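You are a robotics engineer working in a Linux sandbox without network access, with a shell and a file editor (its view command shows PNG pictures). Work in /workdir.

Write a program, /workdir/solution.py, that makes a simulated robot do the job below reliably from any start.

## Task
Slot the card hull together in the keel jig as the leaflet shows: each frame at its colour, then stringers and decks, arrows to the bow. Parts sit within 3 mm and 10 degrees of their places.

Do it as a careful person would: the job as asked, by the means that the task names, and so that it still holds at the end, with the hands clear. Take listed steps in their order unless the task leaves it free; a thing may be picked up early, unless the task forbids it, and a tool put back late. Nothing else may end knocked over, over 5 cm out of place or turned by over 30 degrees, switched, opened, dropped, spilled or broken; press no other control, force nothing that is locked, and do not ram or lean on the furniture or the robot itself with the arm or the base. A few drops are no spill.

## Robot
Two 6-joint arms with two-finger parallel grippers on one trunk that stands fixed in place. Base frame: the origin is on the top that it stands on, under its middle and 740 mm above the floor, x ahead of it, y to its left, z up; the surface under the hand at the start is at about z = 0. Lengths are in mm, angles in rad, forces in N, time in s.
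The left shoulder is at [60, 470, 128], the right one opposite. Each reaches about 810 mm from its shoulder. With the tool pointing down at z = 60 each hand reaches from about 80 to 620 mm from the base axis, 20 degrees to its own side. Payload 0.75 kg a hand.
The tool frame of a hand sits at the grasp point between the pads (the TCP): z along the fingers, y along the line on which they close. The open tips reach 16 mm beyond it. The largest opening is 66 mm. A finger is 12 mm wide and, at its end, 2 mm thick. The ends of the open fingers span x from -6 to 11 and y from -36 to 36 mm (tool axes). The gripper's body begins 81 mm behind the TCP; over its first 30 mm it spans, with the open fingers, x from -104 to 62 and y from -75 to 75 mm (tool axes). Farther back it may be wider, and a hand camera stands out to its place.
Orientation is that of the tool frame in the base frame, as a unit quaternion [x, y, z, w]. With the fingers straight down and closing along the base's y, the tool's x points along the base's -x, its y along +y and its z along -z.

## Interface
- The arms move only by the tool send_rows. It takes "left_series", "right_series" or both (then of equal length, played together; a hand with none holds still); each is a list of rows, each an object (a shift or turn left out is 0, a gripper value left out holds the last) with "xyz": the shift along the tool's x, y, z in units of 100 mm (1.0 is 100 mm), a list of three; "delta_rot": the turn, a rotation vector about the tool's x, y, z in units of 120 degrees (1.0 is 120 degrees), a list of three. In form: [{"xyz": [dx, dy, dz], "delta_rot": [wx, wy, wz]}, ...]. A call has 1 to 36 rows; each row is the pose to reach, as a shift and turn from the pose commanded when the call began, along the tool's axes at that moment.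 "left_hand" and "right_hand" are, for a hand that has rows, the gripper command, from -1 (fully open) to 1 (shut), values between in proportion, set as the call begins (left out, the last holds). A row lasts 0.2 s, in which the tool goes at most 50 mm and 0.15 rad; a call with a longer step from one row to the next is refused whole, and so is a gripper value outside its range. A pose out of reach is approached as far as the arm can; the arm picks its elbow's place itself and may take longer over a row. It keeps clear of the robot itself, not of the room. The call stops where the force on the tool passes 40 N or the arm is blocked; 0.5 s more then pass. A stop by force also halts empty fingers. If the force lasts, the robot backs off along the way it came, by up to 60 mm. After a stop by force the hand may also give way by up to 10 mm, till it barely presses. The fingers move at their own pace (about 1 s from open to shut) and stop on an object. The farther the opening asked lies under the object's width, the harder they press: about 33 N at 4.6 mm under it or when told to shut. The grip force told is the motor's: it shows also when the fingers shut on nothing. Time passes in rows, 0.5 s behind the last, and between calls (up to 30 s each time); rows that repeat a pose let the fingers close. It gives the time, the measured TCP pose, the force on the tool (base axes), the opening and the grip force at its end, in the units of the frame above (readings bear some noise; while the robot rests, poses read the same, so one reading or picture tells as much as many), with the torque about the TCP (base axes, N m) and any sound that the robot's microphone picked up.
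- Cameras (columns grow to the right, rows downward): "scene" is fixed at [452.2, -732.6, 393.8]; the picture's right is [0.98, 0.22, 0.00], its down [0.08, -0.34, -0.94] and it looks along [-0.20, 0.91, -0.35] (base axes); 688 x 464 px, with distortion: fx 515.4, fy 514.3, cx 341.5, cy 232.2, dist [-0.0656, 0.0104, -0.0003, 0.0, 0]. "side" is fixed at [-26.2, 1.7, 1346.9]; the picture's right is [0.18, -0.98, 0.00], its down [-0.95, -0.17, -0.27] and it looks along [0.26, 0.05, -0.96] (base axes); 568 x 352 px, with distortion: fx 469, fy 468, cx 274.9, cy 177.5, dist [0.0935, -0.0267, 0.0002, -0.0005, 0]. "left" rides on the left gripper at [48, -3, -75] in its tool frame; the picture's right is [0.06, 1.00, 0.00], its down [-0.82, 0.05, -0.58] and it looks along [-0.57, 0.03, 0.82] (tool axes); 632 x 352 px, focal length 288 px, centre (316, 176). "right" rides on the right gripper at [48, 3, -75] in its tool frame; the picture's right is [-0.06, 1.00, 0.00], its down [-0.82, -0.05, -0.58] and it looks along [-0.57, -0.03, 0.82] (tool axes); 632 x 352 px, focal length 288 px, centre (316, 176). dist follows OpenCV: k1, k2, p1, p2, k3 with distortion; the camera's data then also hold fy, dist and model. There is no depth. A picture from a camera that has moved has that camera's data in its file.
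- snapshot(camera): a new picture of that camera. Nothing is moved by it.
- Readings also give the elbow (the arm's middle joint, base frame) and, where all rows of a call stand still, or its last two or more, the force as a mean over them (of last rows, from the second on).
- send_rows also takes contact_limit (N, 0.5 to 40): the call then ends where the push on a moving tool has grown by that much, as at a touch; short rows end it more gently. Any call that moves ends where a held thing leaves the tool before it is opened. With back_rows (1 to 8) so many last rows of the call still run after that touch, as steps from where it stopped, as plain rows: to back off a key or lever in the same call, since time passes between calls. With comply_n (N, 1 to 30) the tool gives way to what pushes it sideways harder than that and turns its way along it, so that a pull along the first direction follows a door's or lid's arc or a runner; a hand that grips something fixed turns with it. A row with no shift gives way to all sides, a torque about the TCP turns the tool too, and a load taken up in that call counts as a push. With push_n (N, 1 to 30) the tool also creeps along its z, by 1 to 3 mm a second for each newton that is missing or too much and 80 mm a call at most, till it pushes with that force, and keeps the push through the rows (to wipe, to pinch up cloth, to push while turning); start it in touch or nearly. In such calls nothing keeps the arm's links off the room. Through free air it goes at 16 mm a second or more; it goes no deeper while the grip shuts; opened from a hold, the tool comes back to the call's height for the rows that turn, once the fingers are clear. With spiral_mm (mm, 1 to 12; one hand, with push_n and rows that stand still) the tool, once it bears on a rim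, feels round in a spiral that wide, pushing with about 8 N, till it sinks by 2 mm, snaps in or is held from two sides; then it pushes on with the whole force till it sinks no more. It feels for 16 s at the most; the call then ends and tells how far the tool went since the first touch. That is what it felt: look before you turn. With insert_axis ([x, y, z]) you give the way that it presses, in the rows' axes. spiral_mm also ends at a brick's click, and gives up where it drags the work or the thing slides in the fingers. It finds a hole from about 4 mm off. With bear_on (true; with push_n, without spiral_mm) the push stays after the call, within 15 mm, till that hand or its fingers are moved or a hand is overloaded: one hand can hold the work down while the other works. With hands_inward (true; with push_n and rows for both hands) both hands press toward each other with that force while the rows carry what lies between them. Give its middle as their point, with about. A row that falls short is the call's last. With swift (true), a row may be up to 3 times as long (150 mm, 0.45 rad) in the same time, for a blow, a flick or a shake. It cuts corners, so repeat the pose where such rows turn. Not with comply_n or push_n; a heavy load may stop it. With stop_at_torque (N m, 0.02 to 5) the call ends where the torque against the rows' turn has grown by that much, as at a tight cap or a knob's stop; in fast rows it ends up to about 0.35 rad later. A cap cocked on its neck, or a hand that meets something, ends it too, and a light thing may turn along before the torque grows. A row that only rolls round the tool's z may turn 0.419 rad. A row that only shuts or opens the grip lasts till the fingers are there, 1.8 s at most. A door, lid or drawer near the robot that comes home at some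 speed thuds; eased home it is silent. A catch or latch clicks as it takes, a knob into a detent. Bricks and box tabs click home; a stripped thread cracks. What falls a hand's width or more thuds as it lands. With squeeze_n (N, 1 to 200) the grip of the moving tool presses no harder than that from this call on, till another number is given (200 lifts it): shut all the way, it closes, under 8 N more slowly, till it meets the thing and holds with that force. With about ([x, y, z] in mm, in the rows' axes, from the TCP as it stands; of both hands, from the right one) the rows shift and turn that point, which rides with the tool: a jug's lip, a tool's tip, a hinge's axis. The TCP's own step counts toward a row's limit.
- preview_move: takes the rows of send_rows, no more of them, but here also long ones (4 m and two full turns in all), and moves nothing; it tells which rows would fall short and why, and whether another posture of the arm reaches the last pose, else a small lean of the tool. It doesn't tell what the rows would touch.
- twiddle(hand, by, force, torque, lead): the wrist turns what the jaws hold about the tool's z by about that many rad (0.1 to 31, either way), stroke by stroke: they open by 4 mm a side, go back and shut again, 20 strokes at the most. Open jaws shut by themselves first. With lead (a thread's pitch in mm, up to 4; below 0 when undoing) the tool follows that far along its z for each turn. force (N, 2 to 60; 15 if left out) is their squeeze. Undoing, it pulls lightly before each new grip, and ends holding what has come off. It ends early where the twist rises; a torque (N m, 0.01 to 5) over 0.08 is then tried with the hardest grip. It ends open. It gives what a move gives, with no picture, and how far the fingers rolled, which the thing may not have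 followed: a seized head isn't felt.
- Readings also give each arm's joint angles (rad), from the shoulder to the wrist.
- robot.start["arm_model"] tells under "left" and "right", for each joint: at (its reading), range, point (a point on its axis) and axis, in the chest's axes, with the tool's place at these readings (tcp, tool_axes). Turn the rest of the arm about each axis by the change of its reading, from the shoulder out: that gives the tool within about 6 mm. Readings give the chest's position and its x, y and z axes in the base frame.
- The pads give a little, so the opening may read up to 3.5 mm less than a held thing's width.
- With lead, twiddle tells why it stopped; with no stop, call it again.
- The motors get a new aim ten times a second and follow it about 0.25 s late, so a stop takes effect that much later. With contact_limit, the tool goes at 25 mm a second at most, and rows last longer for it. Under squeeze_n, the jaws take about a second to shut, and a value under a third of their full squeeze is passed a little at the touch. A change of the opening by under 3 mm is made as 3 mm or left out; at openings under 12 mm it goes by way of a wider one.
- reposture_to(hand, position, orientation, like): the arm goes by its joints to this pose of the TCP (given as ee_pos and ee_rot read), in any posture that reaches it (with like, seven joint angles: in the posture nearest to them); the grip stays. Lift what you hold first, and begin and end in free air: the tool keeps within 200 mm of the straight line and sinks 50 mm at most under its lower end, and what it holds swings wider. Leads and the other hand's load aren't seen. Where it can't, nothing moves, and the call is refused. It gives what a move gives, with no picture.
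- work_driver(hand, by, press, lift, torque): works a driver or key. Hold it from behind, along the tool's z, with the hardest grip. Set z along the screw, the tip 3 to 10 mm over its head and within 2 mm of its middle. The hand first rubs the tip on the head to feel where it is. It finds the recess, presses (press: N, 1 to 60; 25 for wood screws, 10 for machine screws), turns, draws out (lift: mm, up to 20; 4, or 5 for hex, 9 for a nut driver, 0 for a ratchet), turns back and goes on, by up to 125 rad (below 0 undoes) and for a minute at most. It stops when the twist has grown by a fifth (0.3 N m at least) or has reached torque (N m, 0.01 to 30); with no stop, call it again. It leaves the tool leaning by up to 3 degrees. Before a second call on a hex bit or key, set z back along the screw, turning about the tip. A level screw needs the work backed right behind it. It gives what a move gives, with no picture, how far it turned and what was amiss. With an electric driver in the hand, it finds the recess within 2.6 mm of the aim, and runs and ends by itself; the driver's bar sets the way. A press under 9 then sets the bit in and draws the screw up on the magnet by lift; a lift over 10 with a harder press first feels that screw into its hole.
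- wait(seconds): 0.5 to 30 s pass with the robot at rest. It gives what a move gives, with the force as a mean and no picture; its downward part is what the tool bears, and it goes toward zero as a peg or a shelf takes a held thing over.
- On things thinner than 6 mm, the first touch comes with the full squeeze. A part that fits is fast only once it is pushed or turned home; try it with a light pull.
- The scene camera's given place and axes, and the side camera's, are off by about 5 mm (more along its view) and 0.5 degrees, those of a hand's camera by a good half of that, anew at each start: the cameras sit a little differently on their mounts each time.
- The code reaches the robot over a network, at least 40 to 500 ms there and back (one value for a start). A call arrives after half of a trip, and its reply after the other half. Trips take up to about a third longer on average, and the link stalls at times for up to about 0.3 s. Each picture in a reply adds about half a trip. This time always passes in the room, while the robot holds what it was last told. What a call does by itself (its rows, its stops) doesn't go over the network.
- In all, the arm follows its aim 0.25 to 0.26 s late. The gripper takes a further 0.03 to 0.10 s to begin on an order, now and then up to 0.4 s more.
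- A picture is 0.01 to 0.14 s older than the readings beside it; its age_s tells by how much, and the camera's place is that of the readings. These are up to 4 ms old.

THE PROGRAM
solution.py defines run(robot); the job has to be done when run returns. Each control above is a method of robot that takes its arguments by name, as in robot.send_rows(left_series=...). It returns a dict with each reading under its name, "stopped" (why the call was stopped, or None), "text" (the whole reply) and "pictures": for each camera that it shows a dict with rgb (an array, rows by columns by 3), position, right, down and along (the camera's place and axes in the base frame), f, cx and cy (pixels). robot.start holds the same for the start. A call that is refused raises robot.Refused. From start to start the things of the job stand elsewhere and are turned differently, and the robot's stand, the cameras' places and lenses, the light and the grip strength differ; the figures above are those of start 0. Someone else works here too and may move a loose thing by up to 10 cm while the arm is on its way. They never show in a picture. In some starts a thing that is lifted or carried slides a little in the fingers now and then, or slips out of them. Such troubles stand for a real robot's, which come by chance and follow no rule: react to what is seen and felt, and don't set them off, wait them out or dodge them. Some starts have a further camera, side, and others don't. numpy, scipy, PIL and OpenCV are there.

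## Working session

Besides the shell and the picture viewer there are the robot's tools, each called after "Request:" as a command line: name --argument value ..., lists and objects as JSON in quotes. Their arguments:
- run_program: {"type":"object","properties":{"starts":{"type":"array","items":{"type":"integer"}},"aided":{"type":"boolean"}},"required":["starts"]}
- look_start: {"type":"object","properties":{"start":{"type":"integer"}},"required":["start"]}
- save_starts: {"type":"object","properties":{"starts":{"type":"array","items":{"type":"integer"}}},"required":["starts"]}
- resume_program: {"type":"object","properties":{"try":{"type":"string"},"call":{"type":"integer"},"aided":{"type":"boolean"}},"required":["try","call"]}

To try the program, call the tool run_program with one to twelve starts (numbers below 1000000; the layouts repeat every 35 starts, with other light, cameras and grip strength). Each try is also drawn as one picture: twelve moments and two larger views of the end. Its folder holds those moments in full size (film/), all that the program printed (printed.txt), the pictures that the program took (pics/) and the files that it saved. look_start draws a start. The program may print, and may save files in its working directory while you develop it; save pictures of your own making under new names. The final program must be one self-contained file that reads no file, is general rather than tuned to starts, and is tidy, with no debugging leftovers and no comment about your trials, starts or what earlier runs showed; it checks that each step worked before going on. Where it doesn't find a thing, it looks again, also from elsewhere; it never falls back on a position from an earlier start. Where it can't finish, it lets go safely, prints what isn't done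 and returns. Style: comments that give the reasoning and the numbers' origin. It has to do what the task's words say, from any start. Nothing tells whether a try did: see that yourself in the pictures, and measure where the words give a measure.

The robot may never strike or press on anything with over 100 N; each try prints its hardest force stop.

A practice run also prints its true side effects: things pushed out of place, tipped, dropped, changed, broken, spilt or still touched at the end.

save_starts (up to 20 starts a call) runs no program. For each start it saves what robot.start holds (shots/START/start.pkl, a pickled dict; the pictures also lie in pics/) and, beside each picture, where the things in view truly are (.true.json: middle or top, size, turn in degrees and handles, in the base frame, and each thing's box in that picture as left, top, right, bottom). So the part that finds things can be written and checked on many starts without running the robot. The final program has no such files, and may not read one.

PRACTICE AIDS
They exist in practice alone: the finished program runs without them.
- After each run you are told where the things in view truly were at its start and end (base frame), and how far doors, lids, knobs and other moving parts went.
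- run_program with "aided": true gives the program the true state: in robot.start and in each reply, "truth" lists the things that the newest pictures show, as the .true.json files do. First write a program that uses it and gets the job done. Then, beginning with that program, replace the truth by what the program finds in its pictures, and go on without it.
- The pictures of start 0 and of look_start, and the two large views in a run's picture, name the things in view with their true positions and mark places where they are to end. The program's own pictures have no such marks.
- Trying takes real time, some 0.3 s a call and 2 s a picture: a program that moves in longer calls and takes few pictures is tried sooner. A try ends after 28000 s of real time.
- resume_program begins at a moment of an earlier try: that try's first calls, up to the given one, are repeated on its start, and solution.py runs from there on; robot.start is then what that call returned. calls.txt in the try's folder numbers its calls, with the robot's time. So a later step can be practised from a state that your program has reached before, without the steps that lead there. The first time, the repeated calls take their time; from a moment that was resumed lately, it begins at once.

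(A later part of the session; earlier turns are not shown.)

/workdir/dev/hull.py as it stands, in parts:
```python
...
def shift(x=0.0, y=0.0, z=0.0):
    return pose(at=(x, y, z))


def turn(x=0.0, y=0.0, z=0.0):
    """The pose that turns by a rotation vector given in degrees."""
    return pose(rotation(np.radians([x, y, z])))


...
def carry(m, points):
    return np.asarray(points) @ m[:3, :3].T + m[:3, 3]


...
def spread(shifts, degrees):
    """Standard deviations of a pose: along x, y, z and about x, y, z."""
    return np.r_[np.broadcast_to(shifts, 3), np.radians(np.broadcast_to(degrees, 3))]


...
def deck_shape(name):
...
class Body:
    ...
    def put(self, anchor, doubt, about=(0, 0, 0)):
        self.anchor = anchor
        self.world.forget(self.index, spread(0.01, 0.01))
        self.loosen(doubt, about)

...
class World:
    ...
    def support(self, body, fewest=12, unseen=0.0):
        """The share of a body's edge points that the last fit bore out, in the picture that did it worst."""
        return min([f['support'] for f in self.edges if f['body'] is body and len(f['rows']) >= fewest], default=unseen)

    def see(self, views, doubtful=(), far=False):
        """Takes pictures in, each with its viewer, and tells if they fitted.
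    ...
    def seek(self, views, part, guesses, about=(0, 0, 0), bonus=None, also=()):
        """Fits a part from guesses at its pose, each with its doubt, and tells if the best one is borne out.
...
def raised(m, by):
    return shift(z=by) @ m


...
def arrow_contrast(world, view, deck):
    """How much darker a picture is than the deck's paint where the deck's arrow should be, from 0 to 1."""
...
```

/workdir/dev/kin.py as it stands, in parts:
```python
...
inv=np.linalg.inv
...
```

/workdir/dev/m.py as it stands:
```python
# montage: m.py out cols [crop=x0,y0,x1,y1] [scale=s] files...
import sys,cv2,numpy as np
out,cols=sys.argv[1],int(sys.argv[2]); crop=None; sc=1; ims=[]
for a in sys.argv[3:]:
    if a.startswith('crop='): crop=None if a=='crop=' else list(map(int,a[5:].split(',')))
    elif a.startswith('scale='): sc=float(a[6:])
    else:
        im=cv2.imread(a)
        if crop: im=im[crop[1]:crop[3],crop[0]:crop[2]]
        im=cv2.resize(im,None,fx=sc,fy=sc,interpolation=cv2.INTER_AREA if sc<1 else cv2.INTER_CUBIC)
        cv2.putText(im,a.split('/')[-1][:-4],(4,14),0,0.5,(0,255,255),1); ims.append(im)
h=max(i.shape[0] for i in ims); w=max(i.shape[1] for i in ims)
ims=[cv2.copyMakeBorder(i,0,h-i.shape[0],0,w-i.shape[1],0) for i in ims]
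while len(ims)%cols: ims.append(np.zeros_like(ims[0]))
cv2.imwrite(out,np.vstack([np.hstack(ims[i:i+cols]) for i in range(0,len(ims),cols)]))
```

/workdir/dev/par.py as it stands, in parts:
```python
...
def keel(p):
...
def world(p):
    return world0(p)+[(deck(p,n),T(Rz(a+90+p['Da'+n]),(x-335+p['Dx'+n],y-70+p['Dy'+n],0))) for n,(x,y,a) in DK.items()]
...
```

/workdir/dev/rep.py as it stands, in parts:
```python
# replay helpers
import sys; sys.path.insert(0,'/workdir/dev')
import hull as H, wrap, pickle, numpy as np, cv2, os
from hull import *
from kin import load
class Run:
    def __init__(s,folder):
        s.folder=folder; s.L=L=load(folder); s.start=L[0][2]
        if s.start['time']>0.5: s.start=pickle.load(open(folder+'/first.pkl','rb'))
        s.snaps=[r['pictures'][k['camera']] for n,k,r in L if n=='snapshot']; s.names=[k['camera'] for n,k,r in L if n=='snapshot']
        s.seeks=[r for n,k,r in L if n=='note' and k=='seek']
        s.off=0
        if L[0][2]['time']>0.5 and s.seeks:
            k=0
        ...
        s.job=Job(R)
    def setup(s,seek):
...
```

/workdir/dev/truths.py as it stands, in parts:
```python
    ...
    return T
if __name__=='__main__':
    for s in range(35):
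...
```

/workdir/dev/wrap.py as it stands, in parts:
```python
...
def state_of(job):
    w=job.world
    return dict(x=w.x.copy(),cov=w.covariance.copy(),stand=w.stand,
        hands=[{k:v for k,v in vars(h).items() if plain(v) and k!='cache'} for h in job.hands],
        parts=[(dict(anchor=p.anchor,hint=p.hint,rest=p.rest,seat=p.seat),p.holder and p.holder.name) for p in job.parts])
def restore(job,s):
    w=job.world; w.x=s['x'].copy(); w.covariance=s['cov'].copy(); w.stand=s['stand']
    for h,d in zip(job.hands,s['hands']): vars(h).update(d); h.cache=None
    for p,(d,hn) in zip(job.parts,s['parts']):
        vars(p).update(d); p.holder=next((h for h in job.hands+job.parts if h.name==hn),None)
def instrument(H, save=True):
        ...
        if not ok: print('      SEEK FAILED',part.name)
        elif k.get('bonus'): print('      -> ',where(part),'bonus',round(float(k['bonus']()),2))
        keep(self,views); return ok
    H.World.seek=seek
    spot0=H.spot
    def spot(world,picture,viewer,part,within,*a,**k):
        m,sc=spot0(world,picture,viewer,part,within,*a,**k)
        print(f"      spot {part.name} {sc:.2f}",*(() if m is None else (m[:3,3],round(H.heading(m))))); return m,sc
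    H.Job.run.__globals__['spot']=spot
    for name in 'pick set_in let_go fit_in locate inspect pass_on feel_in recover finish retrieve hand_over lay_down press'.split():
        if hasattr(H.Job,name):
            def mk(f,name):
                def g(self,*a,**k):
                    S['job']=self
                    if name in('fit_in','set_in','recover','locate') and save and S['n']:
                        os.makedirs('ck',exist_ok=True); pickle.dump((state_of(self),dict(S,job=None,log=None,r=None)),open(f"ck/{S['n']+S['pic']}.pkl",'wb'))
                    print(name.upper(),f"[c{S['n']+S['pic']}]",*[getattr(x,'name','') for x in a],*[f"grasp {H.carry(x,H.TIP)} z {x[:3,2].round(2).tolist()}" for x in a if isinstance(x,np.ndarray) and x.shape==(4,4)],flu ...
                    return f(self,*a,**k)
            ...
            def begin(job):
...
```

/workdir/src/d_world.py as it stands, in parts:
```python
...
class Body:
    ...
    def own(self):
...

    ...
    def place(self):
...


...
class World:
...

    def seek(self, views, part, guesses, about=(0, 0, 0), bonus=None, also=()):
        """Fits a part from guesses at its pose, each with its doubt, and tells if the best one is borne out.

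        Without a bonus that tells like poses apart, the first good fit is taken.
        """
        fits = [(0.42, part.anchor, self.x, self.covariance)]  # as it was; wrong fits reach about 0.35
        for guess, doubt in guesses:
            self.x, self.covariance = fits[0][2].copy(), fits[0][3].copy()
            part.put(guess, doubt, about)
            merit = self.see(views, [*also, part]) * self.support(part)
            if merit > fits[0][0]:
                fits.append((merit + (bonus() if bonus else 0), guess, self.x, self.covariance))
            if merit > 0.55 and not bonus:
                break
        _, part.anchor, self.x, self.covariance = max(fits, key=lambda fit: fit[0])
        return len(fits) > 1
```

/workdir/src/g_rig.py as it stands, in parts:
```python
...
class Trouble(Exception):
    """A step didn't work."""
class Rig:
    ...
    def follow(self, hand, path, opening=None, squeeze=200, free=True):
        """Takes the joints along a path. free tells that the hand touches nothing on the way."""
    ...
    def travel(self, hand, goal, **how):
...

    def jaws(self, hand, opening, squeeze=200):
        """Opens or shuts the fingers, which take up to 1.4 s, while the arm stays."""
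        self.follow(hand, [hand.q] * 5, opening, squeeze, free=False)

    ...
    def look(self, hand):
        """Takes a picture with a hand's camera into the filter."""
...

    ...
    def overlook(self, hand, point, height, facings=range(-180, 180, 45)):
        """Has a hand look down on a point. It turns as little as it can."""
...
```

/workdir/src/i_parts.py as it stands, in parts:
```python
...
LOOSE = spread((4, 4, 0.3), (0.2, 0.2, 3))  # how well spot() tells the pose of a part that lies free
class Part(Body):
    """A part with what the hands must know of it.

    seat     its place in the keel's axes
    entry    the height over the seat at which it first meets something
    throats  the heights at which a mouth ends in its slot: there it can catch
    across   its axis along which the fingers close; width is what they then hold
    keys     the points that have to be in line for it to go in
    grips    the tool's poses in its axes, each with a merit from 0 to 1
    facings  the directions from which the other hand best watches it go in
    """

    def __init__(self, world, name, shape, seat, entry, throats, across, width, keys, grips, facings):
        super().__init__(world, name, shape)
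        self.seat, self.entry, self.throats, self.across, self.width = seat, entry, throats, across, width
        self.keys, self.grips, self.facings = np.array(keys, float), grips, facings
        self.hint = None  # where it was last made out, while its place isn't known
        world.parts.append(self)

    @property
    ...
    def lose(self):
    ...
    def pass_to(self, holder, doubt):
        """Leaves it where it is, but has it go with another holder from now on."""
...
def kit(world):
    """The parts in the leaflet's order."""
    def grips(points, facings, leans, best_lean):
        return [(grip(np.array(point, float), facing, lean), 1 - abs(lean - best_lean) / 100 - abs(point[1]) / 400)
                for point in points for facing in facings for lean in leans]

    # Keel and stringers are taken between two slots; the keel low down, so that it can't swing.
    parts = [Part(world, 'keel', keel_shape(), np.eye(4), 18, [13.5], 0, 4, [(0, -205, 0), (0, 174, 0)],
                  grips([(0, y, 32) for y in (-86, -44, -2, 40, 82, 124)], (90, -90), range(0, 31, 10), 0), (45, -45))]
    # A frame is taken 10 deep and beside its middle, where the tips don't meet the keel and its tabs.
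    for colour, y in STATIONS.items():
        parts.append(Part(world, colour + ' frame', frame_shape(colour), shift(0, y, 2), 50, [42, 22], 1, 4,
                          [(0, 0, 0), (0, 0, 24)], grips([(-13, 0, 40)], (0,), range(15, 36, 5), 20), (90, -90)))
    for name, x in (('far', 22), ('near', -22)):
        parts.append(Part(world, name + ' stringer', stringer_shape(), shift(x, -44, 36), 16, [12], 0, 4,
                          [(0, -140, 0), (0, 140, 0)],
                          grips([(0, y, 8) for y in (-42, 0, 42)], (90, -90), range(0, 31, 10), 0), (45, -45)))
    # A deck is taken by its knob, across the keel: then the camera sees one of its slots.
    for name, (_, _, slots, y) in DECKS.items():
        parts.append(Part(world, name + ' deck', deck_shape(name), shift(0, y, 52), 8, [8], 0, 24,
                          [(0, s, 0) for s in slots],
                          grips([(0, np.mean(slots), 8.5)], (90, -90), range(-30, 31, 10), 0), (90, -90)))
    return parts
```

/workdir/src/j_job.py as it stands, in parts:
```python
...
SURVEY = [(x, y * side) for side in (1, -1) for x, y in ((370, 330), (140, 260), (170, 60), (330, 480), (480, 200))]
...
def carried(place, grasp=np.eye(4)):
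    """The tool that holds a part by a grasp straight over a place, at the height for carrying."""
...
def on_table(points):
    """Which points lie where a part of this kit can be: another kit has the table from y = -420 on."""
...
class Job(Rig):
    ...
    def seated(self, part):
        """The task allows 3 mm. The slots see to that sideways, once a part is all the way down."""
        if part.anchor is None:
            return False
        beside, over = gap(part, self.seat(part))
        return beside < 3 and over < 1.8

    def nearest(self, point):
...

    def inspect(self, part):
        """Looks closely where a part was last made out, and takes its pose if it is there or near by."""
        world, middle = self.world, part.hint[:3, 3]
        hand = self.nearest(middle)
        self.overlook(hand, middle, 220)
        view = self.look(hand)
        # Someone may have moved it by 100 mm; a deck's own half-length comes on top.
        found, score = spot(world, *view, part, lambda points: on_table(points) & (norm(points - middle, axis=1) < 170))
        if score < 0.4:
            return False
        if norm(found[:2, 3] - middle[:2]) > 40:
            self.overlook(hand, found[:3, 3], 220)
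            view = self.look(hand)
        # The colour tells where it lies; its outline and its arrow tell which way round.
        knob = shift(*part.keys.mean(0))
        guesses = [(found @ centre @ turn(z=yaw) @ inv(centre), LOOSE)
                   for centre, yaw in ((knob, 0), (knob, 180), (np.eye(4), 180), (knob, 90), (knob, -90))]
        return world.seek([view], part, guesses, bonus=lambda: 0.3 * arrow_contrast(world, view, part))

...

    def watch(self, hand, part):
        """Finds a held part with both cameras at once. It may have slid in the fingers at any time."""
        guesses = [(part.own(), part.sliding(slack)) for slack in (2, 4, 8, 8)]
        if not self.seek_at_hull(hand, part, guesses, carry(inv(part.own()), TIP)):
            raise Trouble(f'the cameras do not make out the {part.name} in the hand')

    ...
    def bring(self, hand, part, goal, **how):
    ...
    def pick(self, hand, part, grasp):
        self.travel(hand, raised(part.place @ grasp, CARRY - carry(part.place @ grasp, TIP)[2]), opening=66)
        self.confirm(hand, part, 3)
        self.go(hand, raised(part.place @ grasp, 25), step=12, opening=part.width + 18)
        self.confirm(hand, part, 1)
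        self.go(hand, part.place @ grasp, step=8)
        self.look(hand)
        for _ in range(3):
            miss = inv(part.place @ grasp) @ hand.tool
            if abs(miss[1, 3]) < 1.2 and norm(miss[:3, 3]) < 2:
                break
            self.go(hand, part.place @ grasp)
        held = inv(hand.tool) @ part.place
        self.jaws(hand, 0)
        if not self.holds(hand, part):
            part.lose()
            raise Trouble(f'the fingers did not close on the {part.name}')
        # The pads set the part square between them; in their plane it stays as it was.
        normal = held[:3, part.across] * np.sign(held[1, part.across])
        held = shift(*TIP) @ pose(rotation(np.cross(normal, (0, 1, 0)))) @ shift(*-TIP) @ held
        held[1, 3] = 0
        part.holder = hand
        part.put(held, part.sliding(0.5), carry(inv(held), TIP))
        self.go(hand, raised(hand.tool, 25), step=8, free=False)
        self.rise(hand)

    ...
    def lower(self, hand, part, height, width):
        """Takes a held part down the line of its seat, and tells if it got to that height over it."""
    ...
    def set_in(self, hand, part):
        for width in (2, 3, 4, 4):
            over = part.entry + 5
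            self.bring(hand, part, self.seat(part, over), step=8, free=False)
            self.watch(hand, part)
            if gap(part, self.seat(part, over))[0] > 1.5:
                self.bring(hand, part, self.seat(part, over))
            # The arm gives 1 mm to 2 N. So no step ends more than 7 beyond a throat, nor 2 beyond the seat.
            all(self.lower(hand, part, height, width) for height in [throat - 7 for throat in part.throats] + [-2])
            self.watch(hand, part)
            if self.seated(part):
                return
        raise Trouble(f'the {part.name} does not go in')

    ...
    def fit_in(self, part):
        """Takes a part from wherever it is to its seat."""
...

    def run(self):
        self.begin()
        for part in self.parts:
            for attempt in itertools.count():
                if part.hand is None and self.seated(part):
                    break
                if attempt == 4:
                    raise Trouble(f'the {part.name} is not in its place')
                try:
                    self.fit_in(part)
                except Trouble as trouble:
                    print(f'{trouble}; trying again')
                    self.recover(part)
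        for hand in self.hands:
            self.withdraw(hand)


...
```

```bash
cd /workdir; grep -v "^      see" runs/009_start13/printed.txt | cut -c1-170 | grep -v "^END" | sed -n 121,150p; echo ======; grep -v "^      see" runs/009_start0/printed.txt | cut -c1-170 | grep -n "stern\|SQUEEZE\|LOCATE\|INSPECT\|TROUBLE" | head -70
cat > dev/fitshape.py <<'E'
# residuals of deck edges, per picture, in mm along the model
from rep import *
import sys
np.set_printoptions(suppress=True,linewidth=200,precision=2)
def scale_fit(J,views,part,seek):
    w=J.world; best=[]
    name=part.name.split()[0]; base=deck_shape(name)
    for sc in (1.02,1.01,1,.99,.98,.97,.955,.94,.92):
        wrap.restore(J,seek['state']); sh=deck_shape(name)
        for f in sh.faces: f[:,0]*=sc
        sh.corners[:,0]*=sc; sh.starts[:,0]*=sc; sh.ends[:,0]*=sc; part.shape=sh
        part.put(seek['guesses'][0][0],spread(1,1)); w.see(views,[part]); best.append((w.support(part),sc))
    part.shape=base
    return best
if __name__=='__main__':
  for f in sys.argv[1:]:
    R=Run(f)
    for s in R.seeks:
        if 'deck' in s['part'] and len(s['guesses'])<3:
            J,views,part=R.setup(s); b=scale_fit(J,views,part,s)
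            print(s['no'],s['part'],views[0][1].opening,max(b)[1],' '.join(f'{x[0]:.2f}' for x in b))
E
cd dev; python fitshape.py ../runs/009_start13 ../runs/009_start0
```

```text
SQUEEZE middle deck 13
   164.7 c121 r  5 to [-194.2 -342.6   25.8] miss [-0.4 -0.   0.1 -0.   0.  -0. ] open 23.3 grip 12.6 F [ 1.  3. -0.]
   165.9 c122 r  3 to [-194.7 -342.6   25.9] miss [ 0.   0.7 -0.3  0.1 -0.1 -0. ] open 23.3 grip 12.5 F [-0.  5.  3.]
   167.9 c124 r  5 to [-193.9 -341.7   25.9] miss [-0.4 -0.3 -0.1 -0.   0.2 -0.1] open 32.3 grip 0.1 F [-3. -2. -3.]
SQUEEZE middle deck 18
   169.8 c126 r  5 to [-193.6 -341.6   25.9] miss [ 0.1  0.1  0.1 -0.1  0.  -0.1] open 23.1 grip 15.1 F [-0.  1.  0.]
   171.0 c127 r  3 to [-193.4 -341.5   26. ] miss [0.  0.  0.  0.1 0.1 0.1] open 23.1 grip 16.1 F [0. 0. 0.]
   173.0 c129 r  5 to [-193.1 -341.2   25.9] miss [-0.4 -0.3  0.3 -0.1  0.1  0.1] open 32.1 grip 0.0 F [ 0. -0. -3.]
SQUEEZE middle deck 25
   175.3 c131 r  5 to [-193.1 -341.1   26. ] miss [0.4 0.4 0.2 0.1 0.1 0.1] open 23.1 grip 22.5 F [ 1. -1.  0.]
   176.6 c132 r  3 to [-192.7 -340.6   26.2] miss [-0.   0.   0.1  0.   0.   0. ] open 23.1 grip 22.3 F [-0. -1.  1.]
   178.6 c134 r  5 to [-192.3 -340.2   26. ] miss [-0.6 -0.3  0.4 -0.1  0.1 -0. ] open 31.9 grip 0.0 F [-2. -5. -1.]
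   180.5 c136 r  5 to [-192.1 -339.9   51.3] miss [-0.5  0.5  0.2  0.2  0.1  0.2] open 31.9 grip 0.1 F [  0.  -0. -12.]
   182.7 c138 r  6 to [-191.9 -338.8  113.7] miss [-1.9  0.6  0.3  0.   0.1 -0. ] open 31.9 grip 0.1 F [  1.  -1. -10.]
LOCATE [c138] stern deck
INSPECT [c138] stern deck
   185.5 c139 l 11 to [-248.2   89.   140.1] miss [ 1.  -1.8 -1.  -0.1 -0.1  0.2] open 66.0 grip 0.1 F [-1. 12. -2.]
      spot stern deck 0.78 [-220.4   59.     0. ] 136
      ->  at [-220.6   59.2    0.1] 135.8 bonus 0.22
   191.3 c141 r 21 to [ -75.7 -368.8  215.3] miss [ 0.2 -1.1 -0.9 -0.3 -0.1 -0.5] open 66.0 grip 0.0 F [-8. -7. -9.]
   195.6 c142 l 17 to [-225.2   54.4  103.8] miss [ 1.  -1.1  1.1 -0.1 -0.1  0.1] open 66.0 grip 0.1 F [-0. 13. -3.]
   197.3 c144 l  4 to [-225.2   54.2   69.4] miss [ 0.2  0.4 -0.2 -0.1  0.1 -0.1] open 66.0 grip 0.0 F [ 1. -2.  7.]
   198.9 c146 l  3 to [-225.2   54.3   46.4] miss [ 0.2 -1.  -1.   0.1  0.1 -0. ] open 42.0 grip 0.0 F [ 1. -2.  6.]
   200.7 c148 l  4 to [-225.3   54.3   24.4] miss [-0.5  0.3 -0.3  0.2  0.   0.1] open 42.0 grip 0.0 F [ 0. -1.  6.]
   202.0 c150 l  2 to [-225.3   54.4   24.4] miss [-0.3 -0.3  0.3 -0.   0.2  0. ] open 31.9 grip 0.1 F [  1. -12.  -6.]
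SQUEEZE stern deck 4
   203.7 c151 l  5 to [-225.7   54.1   24.7] miss [-0.6  0.7  0.2  0.2  0.1 -0. ] open 23.5 grip 5.3 F [ 0. -0.  1.]
   204.9 c152 l  3 to [-226.3   54.8   24.9] miss [-0.  -0.1  0.1 -0.   0.  -0. ] open 23.5 grip 5.5 F [ 1. -5. -0.]
   206.8 c154 l  5 to [-226.1   54.7   24.7] miss [ 0.   0.5  0.3  0.2 -0.1 -0.1] open 31.7 grip 0.1 F [-0.  0. -1.]
SQUEEZE stern deck 6
======
2:LOCATE [c0] bow deck
7:      spot stern deck 0.56 [ 12.  286.7   0. ] 14
26:INSPECT [c16] bow deck
34:TROUBLE the bow deck is not where it was
38:LOCATE [c26] fore deck
39:INSPECT [c26] fore deck
49:SQUEEZE fore deck 4
53:SQUEEZE fore deck 6
59:LOCATE [c51] middle deck
60:INSPECT [c51] middle deck
70:SQUEEZE middle deck 4
74:SQUEEZE middle deck 6
78:SQUEEZE middle deck 9
84:LOCATE [c81] stern deck
85:INSPECT [c81] stern deck
87:      spot stern deck 0.18 [193.6 167.5   0. ] -111
89:      spot stern deck 0.28 [255.5 154.1   0. ] 86
91:      spot stern deck 0.18 [197.2 157.9   0. ] 76
93:      spot stern deck 0.20 [230.1 148.3   0. ] -152
95:      spot stern deck 0.31 [-273.8  217.7    0. ] -174
97:      spot stern deck 0.11 [-246.7   86.     0. ] 166
100:      spot stern deck 0.12 [-392.1  -74.7    0. ] 37
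102:      spot stern deck 0.24 [ 306.8 -156.8    0. ] -86
104:      spot stern deck 0.15 [-210.2 -151.8    0. ] 164
106:      spot stern deck 0.22 [ 301.7 -158.7    0. ] -83
108:      spot stern deck 0.24 [  25.4 -476.6    0. ] 175
109:TROUBLE the stern deck is nowhere to be seen
[8] bow deck 66.0 1.01 0.83 0.83 0.83 0.82 0.81 0.64 0.61 0.65 0.54
[9] bow deck 66.0 1.01 0.83 0.83 0.83 0.82 0.80 0.71 0.61 0.64 0.52
[10] bow deck 42.0 1.01 0.82 0.83 0.83 0.82 0.79 0.76 0.69 0.50 0.51
[11] bow deck 42.0 1.01 0.82 0.83 0.82 0.78 0.71 0.63 0.61 0.58 0.52
[12] bow deck 23.3 1 0.74 0.79 0.80 0.79 0.78 0.75 0.66 0.54 0.51
[13] bow deck 32.3 1.01 0.81 0.82 0.81 0.79 0.78 0.63 0.58 0.58 0.47
[14] bow deck 23.5 1 0.77 0.79 0.80 0.80 0.77 0.70 0.63 0.57 0.53
[15] bow deck 31.5 1.01 0.81 0.82 0.81 0.78 0.72 0.62 0.57 0.55 0.50
[16] bow deck 23.1 1 0.73 0.77 0.80 0.79 0.78 0.73 0.65 0.58 0.52
[17] bow deck 32.1 1.01 0.81 0.82 0.81 0.78 0.71 0.68 0.56 0.55 0.50
[18] bow deck 32.1 1.01 0.83 0.83 0.83 0.81 0.76 0.71 0.63 0.54 0.50
[20] fore deck 66.0 1 0.83 0.83 0.84 0.83 0.82 0.80 0.58 0.56 0.53
[21] fore deck 66.0 1 0.82 0.83 0.84 0.83 0.83 0.73 0.55 0.54 0.51
[22] fore deck 42.0 1.01 0.82 0.82 0.82 0.82 0.81 0.79 0.76 0.53 0.49
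[23] fore deck 42.0 1 0.78 0.80 0.82 0.81 0.80 0.79 0.73 0.50 0.48
[24] fore deck 23.5 1 0.77 0.79 0.80 0.79 0.78 0.78 0.53 0.53 0.51
[25] fore deck 31.7 1 0.79 0.81 0.82 0.81 0.80 0.79 0.75 0.50 0.48
[26] fore deck 23.5 1 0.76 0.79 0.80 0.78 0.77 0.76 0.53 0.53 0.51
[27] fore deck 31.7 1 0.78 0.81 0.82 0.80 0.80 0.80 0.52 0.55 0.52
[28] fore deck 23.5 1 0.76 0.79 0.80 0.80 0.79 0.77 0.69 0.56 0.55
[29] fore deck 32.6 1 0.79 0.82 0.82 0.82 0.81 0.80 0.76 0.49 0.48
[30] fore deck 23.3 1 0.79 0.79 0.80 0.79 0.78 0.76 0.54 0.56 0.52
[31] fore deck 32.3 1 0.81 0.82 0.82 0.82 0.81 0.80 0.75 0.52 0.49
[32] fore deck 32.3 1 0.81 0.82 0.82 0.82 0.81 0.79 0.73 0.52 0.49
[41] middle deck 66.0 0.99 0.71 0.74 0.75 0.76 0.75 0.74 0.73 0.47 0.44
[42] middle deck 66.0 0.99 0.69 0.71 0.73 0.74 0.74 0.74 0.50 0.42 0.45
[43] middle deck 42.0 1 0.72 0.75 0.75 0.74 0.71 0.72 0.49 0.44 0.45
[44] middle deck 42.0 1.01 0.72 0.76 0.75 0.72 0.67 0.69 0.53 0.51 0.49
[45] middle deck 23.5 1 0.68 0.72 0.73 0.71 0.67 0.51 0.50 0.49 0.50
[46] middle deck 31.7 1 0.70 0.74 0.75 0.72 0.67 0.67 0.52 0.49 0.50
[47] middle deck 23.5 1 0.68 0.72 0.73 0.70 0.66 0.59 0.50 0.49 0.49
[48] middle deck 31.7 1 0.71 0.74 0.75 0.72 0.64 0.60 0.50 0.49 0.47
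[49] middle deck 23.3 1 0.69 0.72 0.73 0.70 0.66 0.52 0.51 0.50 0.53
[50] middle deck 32.3 1 0.71 0.74 0.75 0.72 0.65 0.61 0.48 0.50 0.48
[51] middle deck 23.3 1 0.68 0.72 0.73 0.70 0.63 0.48 0.50 0.49 0.50
[52] middle deck 32.3 1.01 0.72 0.75 0.75 0.72 0.66 0.62 0.51 0.51 0.49
[53] middle deck 23.1 1.01 0.68 0.73 0.73 0.72 0.63 0.56 0.50 0.50 0.52
[54] middle deck 32.1 1.01 0.71 0.75 0.74 0.72 0.64 0.66 0.53 0.50 0.50
[55] middle deck 23.1 1 0.68 0.73 0.73 0.70 0.51 0.51 0.52 0.51 0.52
[56] middle deck 31.9 1.01 0.71 0.74 0.74 0.71 0.64 0.59 0.53 0.52 0.51
[57] middle deck 31.9 1 0.71 0.74 0.75 0.72 0.68 0.60 0.51 0.48 0.47
[59] stern deck 66.0 1.01 0.81 0.82 0.81 0.81 0.80 0.77 0.61 0.50 0.45
[60] stern deck 66.0 1.01 0.80 0.82 0.82 0.81 0.78 0.76 0.50 0.46 0.44
[61] stern deck 42.0 1 0.79 0.81 0.82 0.81 0.78 0.74 0.68 0.52 0.44
[62] stern deck 42.0 1 0.75 0.79 0.80 0.79 0.75 0.70 0.63 0.52 0.45
[63] stern deck 23.5 1 0.75 0.78 0.79 0.77 0.73 0.67 0.47 0.48 0.46
[64] stern deck 31.7 1 0.76 0.79 0.80 0.79 0.75 0.70 0.64 0.54 0.51
[65] stern deck 23.5 1 0.75 0.78 0.79 0.77 0.74 0.68 0.50 0.46 0.45
[66] stern deck 31.7 1 0.77 0.79 0.80 0.79 0.75 0.70 0.66 0.54 0.51
[67] stern deck 31.7 1 0.79 0.81 0.81 0.80 0.78 0.74 0.57 0.53 0.52
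[9] bow deck 65.9 1.01 0.83 0.83 0.83 0.82 0.81 0.79 0.72 0.61 0.56
[10] bow deck 65.9 0.955 0.06 0.06 0.06 0.06 0.05 0.05 0.07 0.06 0.07
[12] fore deck 65.9 1 0.83 0.84 0.84 0.83 0.82 0.81 0.61 0.56 0.48
[13] fore deck 65.9 1 0.83 0.84 0.84 0.84 0.83 0.82 0.58 0.49 0.46
[14] fore deck 42.0 1 0.83 0.84 0.84 0.84 0.83 0.81 0.59 0.48 0.45
[15] fore deck 42.0 1 0.81 0.83 0.84 0.83 0.82 0.80 0.75 0.46 0.43
[16] fore deck 23.5 1 0.80 0.81 0.81 0.80 0.80 0.79 0.51 0.49 0.47
[17] fore deck 31.5 1 0.81 0.83 0.83 0.83 0.82 0.81 0.76 0.50 0.50
[18] fore deck 23.5 1 0.80 0.81 0.81 0.81 0.80 0.78 0.57 0.52 0.49
[19] fore deck 31.5 1 0.82 0.83 0.83 0.83 0.82 0.80 0.67 0.52 0.50
[20] fore deck 31.5 1 0.83 0.84 0.84 0.84 0.83 0.81 0.62 0.52 0.45
[22] middle deck 65.9 1 0.78 0.80 0.81 0.81 0.80 0.77 0.58 0.52 0.45
[23] middle deck 65.9 1 0.77 0.80 0.81 0.81 0.79 0.74 0.60 0.50 0.46
[24] middle deck 42.0 0.99 0.74 0.79 0.80 0.80 0.78 0.76 0.62 0.51 0.41
[25] middle deck 42.0 1 0.72 0.77 0.79 0.79 0.77 0.74 0.61 0.53 0.48
[26] middle deck 23.5 1 0.70 0.75 0.77 0.77 0.75 0.72 0.67 0.41 0.39
[27] middle deck 31.5 1 0.71 0.76 0.78 0.78 0.76 0.73 0.60 0.50 0.47
[28] middle deck 23.5 1 0.70 0.76 0.78 0.77 0.75 0.72 0.60 0.43 0.41
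[29] middle deck 31.5 1 0.72 0.77 0.79 0.79 0.76 0.74 0.61 0.51 0.46
[30] middle deck 23.5 1 0.71 0.76 0.78 0.78 0.76 0.73 0.61 0.50 0.40
[31] middle deck 32.5 1 0.72 0.77 0.79 0.79 0.77 0.74 0.61 0.45 0.47
[32] middle deck 32.5 0.99 0.74 0.78 0.80 0.80 0.78 0.76 0.61 0.49 0.42
```

```bash
cd /workdir; grep -n -B1 "spot stern deck 0.31\|spot stern deck 0.11" runs/009_start0/printed.txt | cut -c1-150; cd runs/009_start0/ov; python /workdir/dev/m.py /workdir/v/a.png 2 scale=0.6 001_left.jpg 002_left.jpg 037_left.jpg 038_left.jpg
```

```text
150-      see 37l 0.75/521 0.1s (0.9 0.2)
151:      spot stern deck 0.31 [-273.8  217.7    0. ] -174
--
153-      see 38l 0.76/563 0.1s (0.7 0.1)
154:      spot stern deck 0.11 [-246.7   86.     0. ] 166
```

View /workdir/v/a.png

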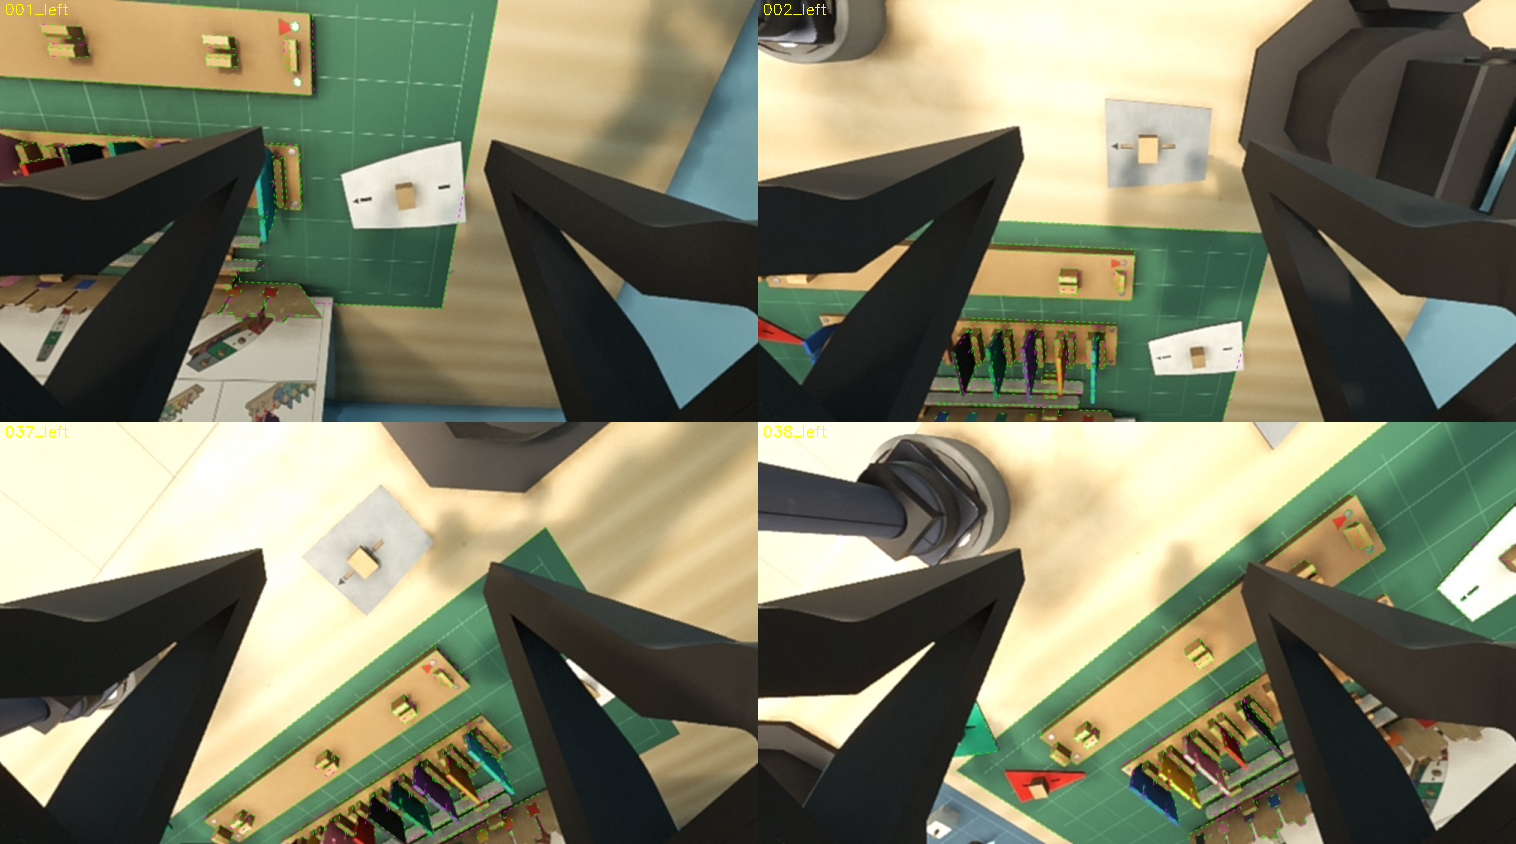

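```bash
cd /workdir; mv dev/trial0.py dev/trial0_squeeze.py; du -sh runs/* | tail -8; df -h /workdir | tail -1; sed -n '/class Log/,/^def load/p' dev/kin.py
python - <<'E'
p='/workdir/src/j_job.py'; s=open(p).read()
a=s.index("    def inspect(self, part):"); b=s.index("    def watch(self, hand, part):")
s=s[:a]+'''    def make_out(self, view, part, within=on_table):
        """Seeks a loose part in a picture: its colour tells where, its outline and its arrow which way round."""
        found, score = spot(self.world, *view, part, within)
        if score < 0.15:
            return False
        knob = shift(*part.keys.mean(0))
        guesses = [(found @ centre @ turn(z=yaw) @ inv(centre), LOOSE)
                   for centre, yaw in ((knob, 0), (knob, 180), (np.eye(4), 180), (knob, 90), (knob, -90))]
        # A deck taken for another, or the wrong way round, has up to half of its edges borne out.
        if self.world.seek([view], part, guesses, least=0.6, bonus=lambda: 0.3 * arrow_contrast(self.world, view, part)):
            return True
        part.hint = found if score > 0.45 else part.hint
        return False

    def inspect(self, part):
        """Looks closely where a part was last made out, and takes its pose if it is there or near by."""
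        for height in (220, 300, 220):
            if part.anchor is not None:
                part.lose()
            middle = part.hint[:3, 3]
            hand = self.nearest(middle)
            self.overlook(hand, middle, height)
            # Someone may have moved it by 100 mm; a deck's own half-length comes on top.
            found = self.make_out(self.look(hand), part, lambda points: on_table(points) & (norm(points - middle, axis=1) < 170))
            if found and height == 220 and norm(part.place[:2, 3] - middle[:2]) < 50:
                return True
        if part.anchor is None:
            part.hint = None
        return found

    def locate(self, part):
        """Finds a loose part: where it was last made out, else all over the table, from two heights."""
        if part.anchor is not None:
            part.lose()
        base, last = self.world.base()[0], part.hint
        points = [carry(base, (x, y, 0)) for x, y in SURVEY]
        if last is not None:
            if self.inspect(part):
                return
            points.sort(key=lambda point: norm(point - last[:3, 3]))
        for height, point in itertools.product((340, 260), points):
            hand = self.nearest(point)
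            self.overlook(hand, point, height)
            view = self.look(hand)
            for each in self.parts:
                if each.anchor is None and (each is part or each in self.decks):
                    self.make_out(view, each)
            if (part.anchor is not None or part.hint is not None) and self.inspect(part):
                return
        raise Trouble(f'the {part.name} is nowhere to be seen')

'''+s[b:]
s=s.replace('''        self.look(hand)
        for _ in range(3):
            miss''','''        self.look(hand)
        if self.world.support(part, unseen=1.0) < 0.25:
            part.lose()
            raise Trouble(f'the {part.name} is not between the fingers')
        for _ in range(3):
            miss''')
s=s.replace('''        held = inv(hand.tool) @ part.place
        self.jaws(hand, 0)
''','''        part.source, held = part.place, inv(hand.tool) @ part.place
        self.jaws(hand, 0, part.squeeze)
''')
s=s.replace('''            all(self.lower(hand, part, height, width) for height in [throat - 7 for throat in part.throats] + [-2])
''','''            for height in [throat - 7 for throat in part.throats] + [-2]:
                if not self.lower(hand, part, height, width):
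                    break
''')
s=s.replace('''        if part.anchor is None:
            self.locate(part)
        if part.hand is None:''','''        if part.anchor is None or (part in self.decks and part.holder is None):
            self.locate(part)
        if part.hand is None:''')
a=s.index("    def run(self):")
s=s[:a]+'''    def put_back(self, part):
        """Sets a part that is still held down where it was taken from."""
        hand = part.hand
        self.travel(hand, carried(part.source, inv(part.own())))
        self.bring(hand, part, raised(part.source, 25), step=12)
        self.bring(hand, part, part.source, step=4, free=False)
        part.pass_to(None, spread(1, 1.5))
        self.jaws(hand, part.width + 12)

    def build(self):
        self.begin()
        for part in self.parts:
            for attempt in itertools.count():
                if part.hand is None and self.seated(part):
                    break
                if attempt == 6:
                    raise Trouble(f'the {part.name} cannot be put in its place')
                try:
                    self.fit_in(part)
                except Trouble as trouble:
                    print(f'Trying again: {trouble}.')
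                    attempt_to(self.recover, part)

    def finish(self):
        """Empties and clears the hands, whatever came before, and tells how the job stands."""
        for part in self.parts:
            if part.hand:
                attempt_to(self.put_back, part)
        for step, hand in itertools.product((self.rise, self.withdraw), self.hands):
            attempt_to(step, hand)
        missing = [part.name for part in self.parts if part.hand or not self.seated(part)]
        print(f'Not in place: {", ".join(missing)}.' if missing else 'The hull is built.')


def attempt_to(step, *arguments):
    try:
        step(*arguments)
    except Trouble as trouble:
        print(f'Not done: {trouble}.')


def run(robot):
    job = Job(robot)
    attempt_to(job.build)
    job.finish()
'''
s=s.replace('''        if part.anchor is None:
            return False
        beside, over''','''        if part.anchor is None or self.keel.anchor is None:
            return False
        beside, over''')
open(p,'w').write(s)

p='/workdir/src/d_world.py'; s=open(p).read()
s=s.replace("about=(0, 0, 0), bonus=None, also=()):","about=(0, 0, 0), least=0.42, bonus=None, also=()):")
s=s.replace("fits = [(0.42, part.anchor","fits = [(least, part.anchor")
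open(p,'w').write(s)
p='/workdir/src/i_parts.py'; s=open(p).read()
s=s.replace("keys, grips, facings):\n        super","keys, grips, facings, squeeze=200):\n        super")
s=s.replace("""        self.keys, self.grips, self.facings = np.array(keys, float), grips, facings
        self.hint = None  # where it was last made out, while its place isn't known
""","""        self.keys, self.grips, self.facings, self.squeeze = np.array(keys, float), grips, facings, squeeze
        self.hint = None    # where it was last made out, while its place isn't known
        self.source = None  # where it was last taken from
""")
s=s.replace("""watches it go in
""","""watches it go in
    squeeze  the most that the fingers may press, in N; 200 sets no limit
""")
s=s.replace("""    # A deck is taken by its knob, across the keel: then the camera sees one of its slots.
""","""    # A deck is taken by its knob, across the keel: then the camera sees one of its slots. That squeezes
    # it in its own plane, where it bears some 20 N but buckles under the full 33.
""")
s=s.replace("range(-30, 31, 10), 0), (90, -90)))","range(-30, 31, 10), 0), (90, -90), 14))")
open(p,'w').write(s)
p='/workdir/src/g_rig.py'; s=open(p).read()
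s=s.replace("self.follow(hand, [hand.q] * 5, opening, squeeze, free=False)","self.follow(hand, [hand.q] * 6, opening, squeeze, free=False)")
open(p,'w').write(s)
p='/workdir/dev/wrap.py'; s=open(p).read()
s=s.replace("H.Job.run.__globals__","H.Job.build.__globals__").replace("rest=p.rest,seat=p.seat)","rest=p.rest,source=p.source)").replace("lay_down press","lay_down press put_back")
s=s.replace("        vars(p).update(d); p.holder","        d={k:v for k,v in d.items() if k!='seat'}; vars(p).update(d); p.holder")
open(p,'w').write(s)
E
./mkdev.sh; python -c "import sys; sys.path.insert(0,'dev'); import hull"
```

```text
15M	runs/006_start5
206M	runs/007_start0
225M	runs/007_start13
210M	runs/007_start30
211M	runs/007_start5
77M	runs/008_start5
56M	runs/009_start0
86M	runs/009_start13
/dev/vda        252G  4.0G   78G   5% /
class Log:
    """Robot wrapper that records every call."""
    def __init__(s, robot):
        s._r=robot; s.start=robot.start; s.Refused=robot.Refused; s.f=open('log.pkl','wb'); s.put('start',{},robot.start)
    def put(s,n,k,r): pickle.dump((n,k,r),s.f); s.f.flush()
    def note(s,n,v): s.put('note',n,v)
    def __getattr__(s,n):
        def f(**k):
            try: r=getattr(s._r,n)(**k)
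            except s._r.Refused as e:
                s.put(n,k,{'refused':str(e)}); raise
            s.put(n,k,r); return r
        return f
def load(d):
```

Request:
resume_program --try "007_start5" --call 356

```text
start 5: the program ran to its end; ended at 730 s after 169 calls; force stops 0; side effects: none; picture: runs/010_start5/film.png
truly, at the start (base frame, mm): keel middle [473.0, 75.0, 36.0], turned -90.0 degrees; red frame middle [335.0, 30.0, 31.0], turned -90.0 degrees; orange frame middle [335.0, 190.0, 31.0], turned -90.0 degrees; yellow frame middle [335.0, -50.0, 31.0], turned -90.0 degrees; green frame middle [335.0, 110.0, 31.0], turned -90.0 degrees; teal frame middle [335.0, 230.0, 31.0], turned -90.0 degrees; blue frame middle [335.0, -90.0, 31.0], turned -90.0 degrees; purple frame middle [335.0, 150.0, 31.0], turned -90.0 degrees; pink frame middle [335.0, -10.0, 31.0], turned -90.0 degrees; black frame middle [335.0, 70.0, 31.0], turned -90.0 degrees; stringer middle [409.0, 70.0, 14.0], turned -90.0 degrees; stringer middle [441.0, 70.0, 14.0], turned -90.0 degrees; bow deck middle [357.0, -222.0, 10.0], turned 157.0 degrees; fore deck middle [377.0, 471.0, 10.0], turned -110.0 degrees; middle deck middle [153.0, -208.0, 10.0], turned -66.0 degrees; stern deck middle [149.0, 327.0, 10.0], turned 8.0 degrees
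truly, at the end (base frame, mm): keel middle [217.0, 75.0, 44.0], turned -90.0 degrees; orange frame middle [217.0, 178.0, 41.0], turned -90.0 degrees; yellow frame middle [217.0, 136.0, 41.0], turned -89.0 degrees; green frame middle [217.0, 94.0, 41.0], turned -89.0 degrees; teal frame middle [217.0, 52.0, 41.0], turned -89.0 degrees; blue frame middle [217.0, 10.0, 41.0], turned -90.0 degrees; purple frame middle [217.0, -32.0, 41.0], turned -90.0 degrees; pink frame middle [217.0, -74.0, 41.0], turned -90.0 degrees; black frame middle [217.0, -116.0, 41.0], turned -90.0 degrees; stringer middle [239.0, 32.0, 58.0], turned -90.0 degrees; stringer middle [195.0, 32.0, 58.0], turned -90.0 degrees; bow deck middle [217.0, 231.0, 76.0], turned -90.0 degrees; fore deck middle [216.0, 115.0, 76.0], turned -90.0 degrees; middle deck middle [217.0, 10.0, 76.0], turned 90.0 degrees; stern deck middle [149.0, 327.0, 10.0], turned 8.0 degrees; gun platform middle [200.0, -380.0, 16.0], turned -90.0 degrees
rn 0.32/129 by [ 2.  -0.2 -0.  -0.   0.   4.5] at [-197.8  264.4   -0. ] -167.2
      see 197l 0.70/172 0.1s (0.0 0.0) | stern 0.30/129 by [-2.1  2.   0.  -0.  -0.  -5.1] at [-195.3  246.4    0. ] 3.2
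      ->  at [-186.1  256.8    0.2] 98.1 bonus 0.19
PICK [c518] left stern deck  grasp [ 0.  10.   8.5] z [0.0, 0.0, -1.0]
   719.1 c519 l  8 to [-192.8  255.8  103.8] miss [-0.7  0.4  0.3 -0.  -0.  -0.1] open 65.9 grip 0.2 F [  4. -11.   4.]
      see 198l 0.74/253 0.1s (0.6 0.2) | stern 0.82/136 by [ 0.1 -0.1  0.1 -0.2 -0.   0. ] at [-186.   256.9    0.3] 98.1
   !! send_rows out of reach
TROUBLE the left arm stopped: out of reach
   721.2 c521 l  6 to [-192.7  255.9   49.5] miss [-0.3  0.1  8.2 -0.1 -0.1  0. ] open 42.1 grip 0.0 F [0. 0. 8.]
Trying again: the left arm stopped: out of reach.
RECOVER [c521] stern deck
   723.9 c523 l  6 to [-193.   256.   113.8] miss [-0.   0.1 -1.   0.1  0.2  0. ] open 42.1 grip 0.1 F [  3.   0. -10.]
TROUBLE the stern deck cannot be put in its place
Not done: the stern deck cannot be put in its place.
FINISH [c523]
   726.6 c524 l 10 to [-70.2 228.5 216. ] miss [-0.1  2.3 -2.6  0.   0.1  0.1] open 65.9 grip 0.0 F [-10.   6.  -9.]
   729.7 c525 r 11 to [ -69.2 -366.8  216.4] miss [-1.4 -0.7 -1.3  0.1  0.2  0.3] open 65.9 grip 0.2 F [-8. -6. -7.]
Not in place: stern deck.
END keel [213.2  74.2  43.9] off [-0.4 -0.1  0.   0.   0.1  0.1]
END red frame [213.5 218.8  41.4] off [ 0.3 -0.3  0.3  0.3 -0.2 -0.6]
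END orange frame [213.6 176.8  41.2] off [ 0.2 -0.   0.1  0.9  0.5  0.2]
END yellow frame [213.1 135.   41. ] off [-0.1 -0.2 -0.   0.2  0.1  1. ]
END green frame [213.1  93.   40.9] off [-0.1 -0.3  0.  -0.3 -0.1  0.9]
END teal frame [213.2  50.9  40.8] off [ 0.1 -0.  -0.   0.6 -0.   1.1]
END blue frame [213.2   9.1  40.7] off [ 0.2 -0.  -0.1  0.1 -0.2  0.5]
END purple frame [213.1 -32.6  40.9] off [ 0.1 -0.   0.1 -0.4 -0.2  0.6]
END pink frame [213.  -74.7  40.7] off [ 0.   0.1 -0.   0.  -0.2  0.1]
END black frame [ 213.  -116.7   40.6] off [-0.   0.2 -0.1  0.4 -0.1  0. ]
END far stringer [235.3  30.8  57.5] off [ 0.2  0.7 -0.2  0.2 -0.9  0.1]
END near stringer [191.   31.2  57.7] off [-0.7  1.  -0.2  0.1  3.1  0.1]
END bow deck [213.6 229.8  75.7] off [ 0.2 -0.4  0.1 -0.2 -0.4 -0.4]
END fore deck [213.3 114.6  75.3] off [-0.1  0.3 -0.2 -0.3 -0.   0.1]
END middle deck [213.1   9.6  75.8] off [-0.1  0.3  0.4 -1.1 -0.3 -0. ]
END stern deck [145.8 326.3  10. ] off [-67.8 411.  -65.7  -0.   -0.3  98. ]
real 342 cpu 20 sim 729.7
```

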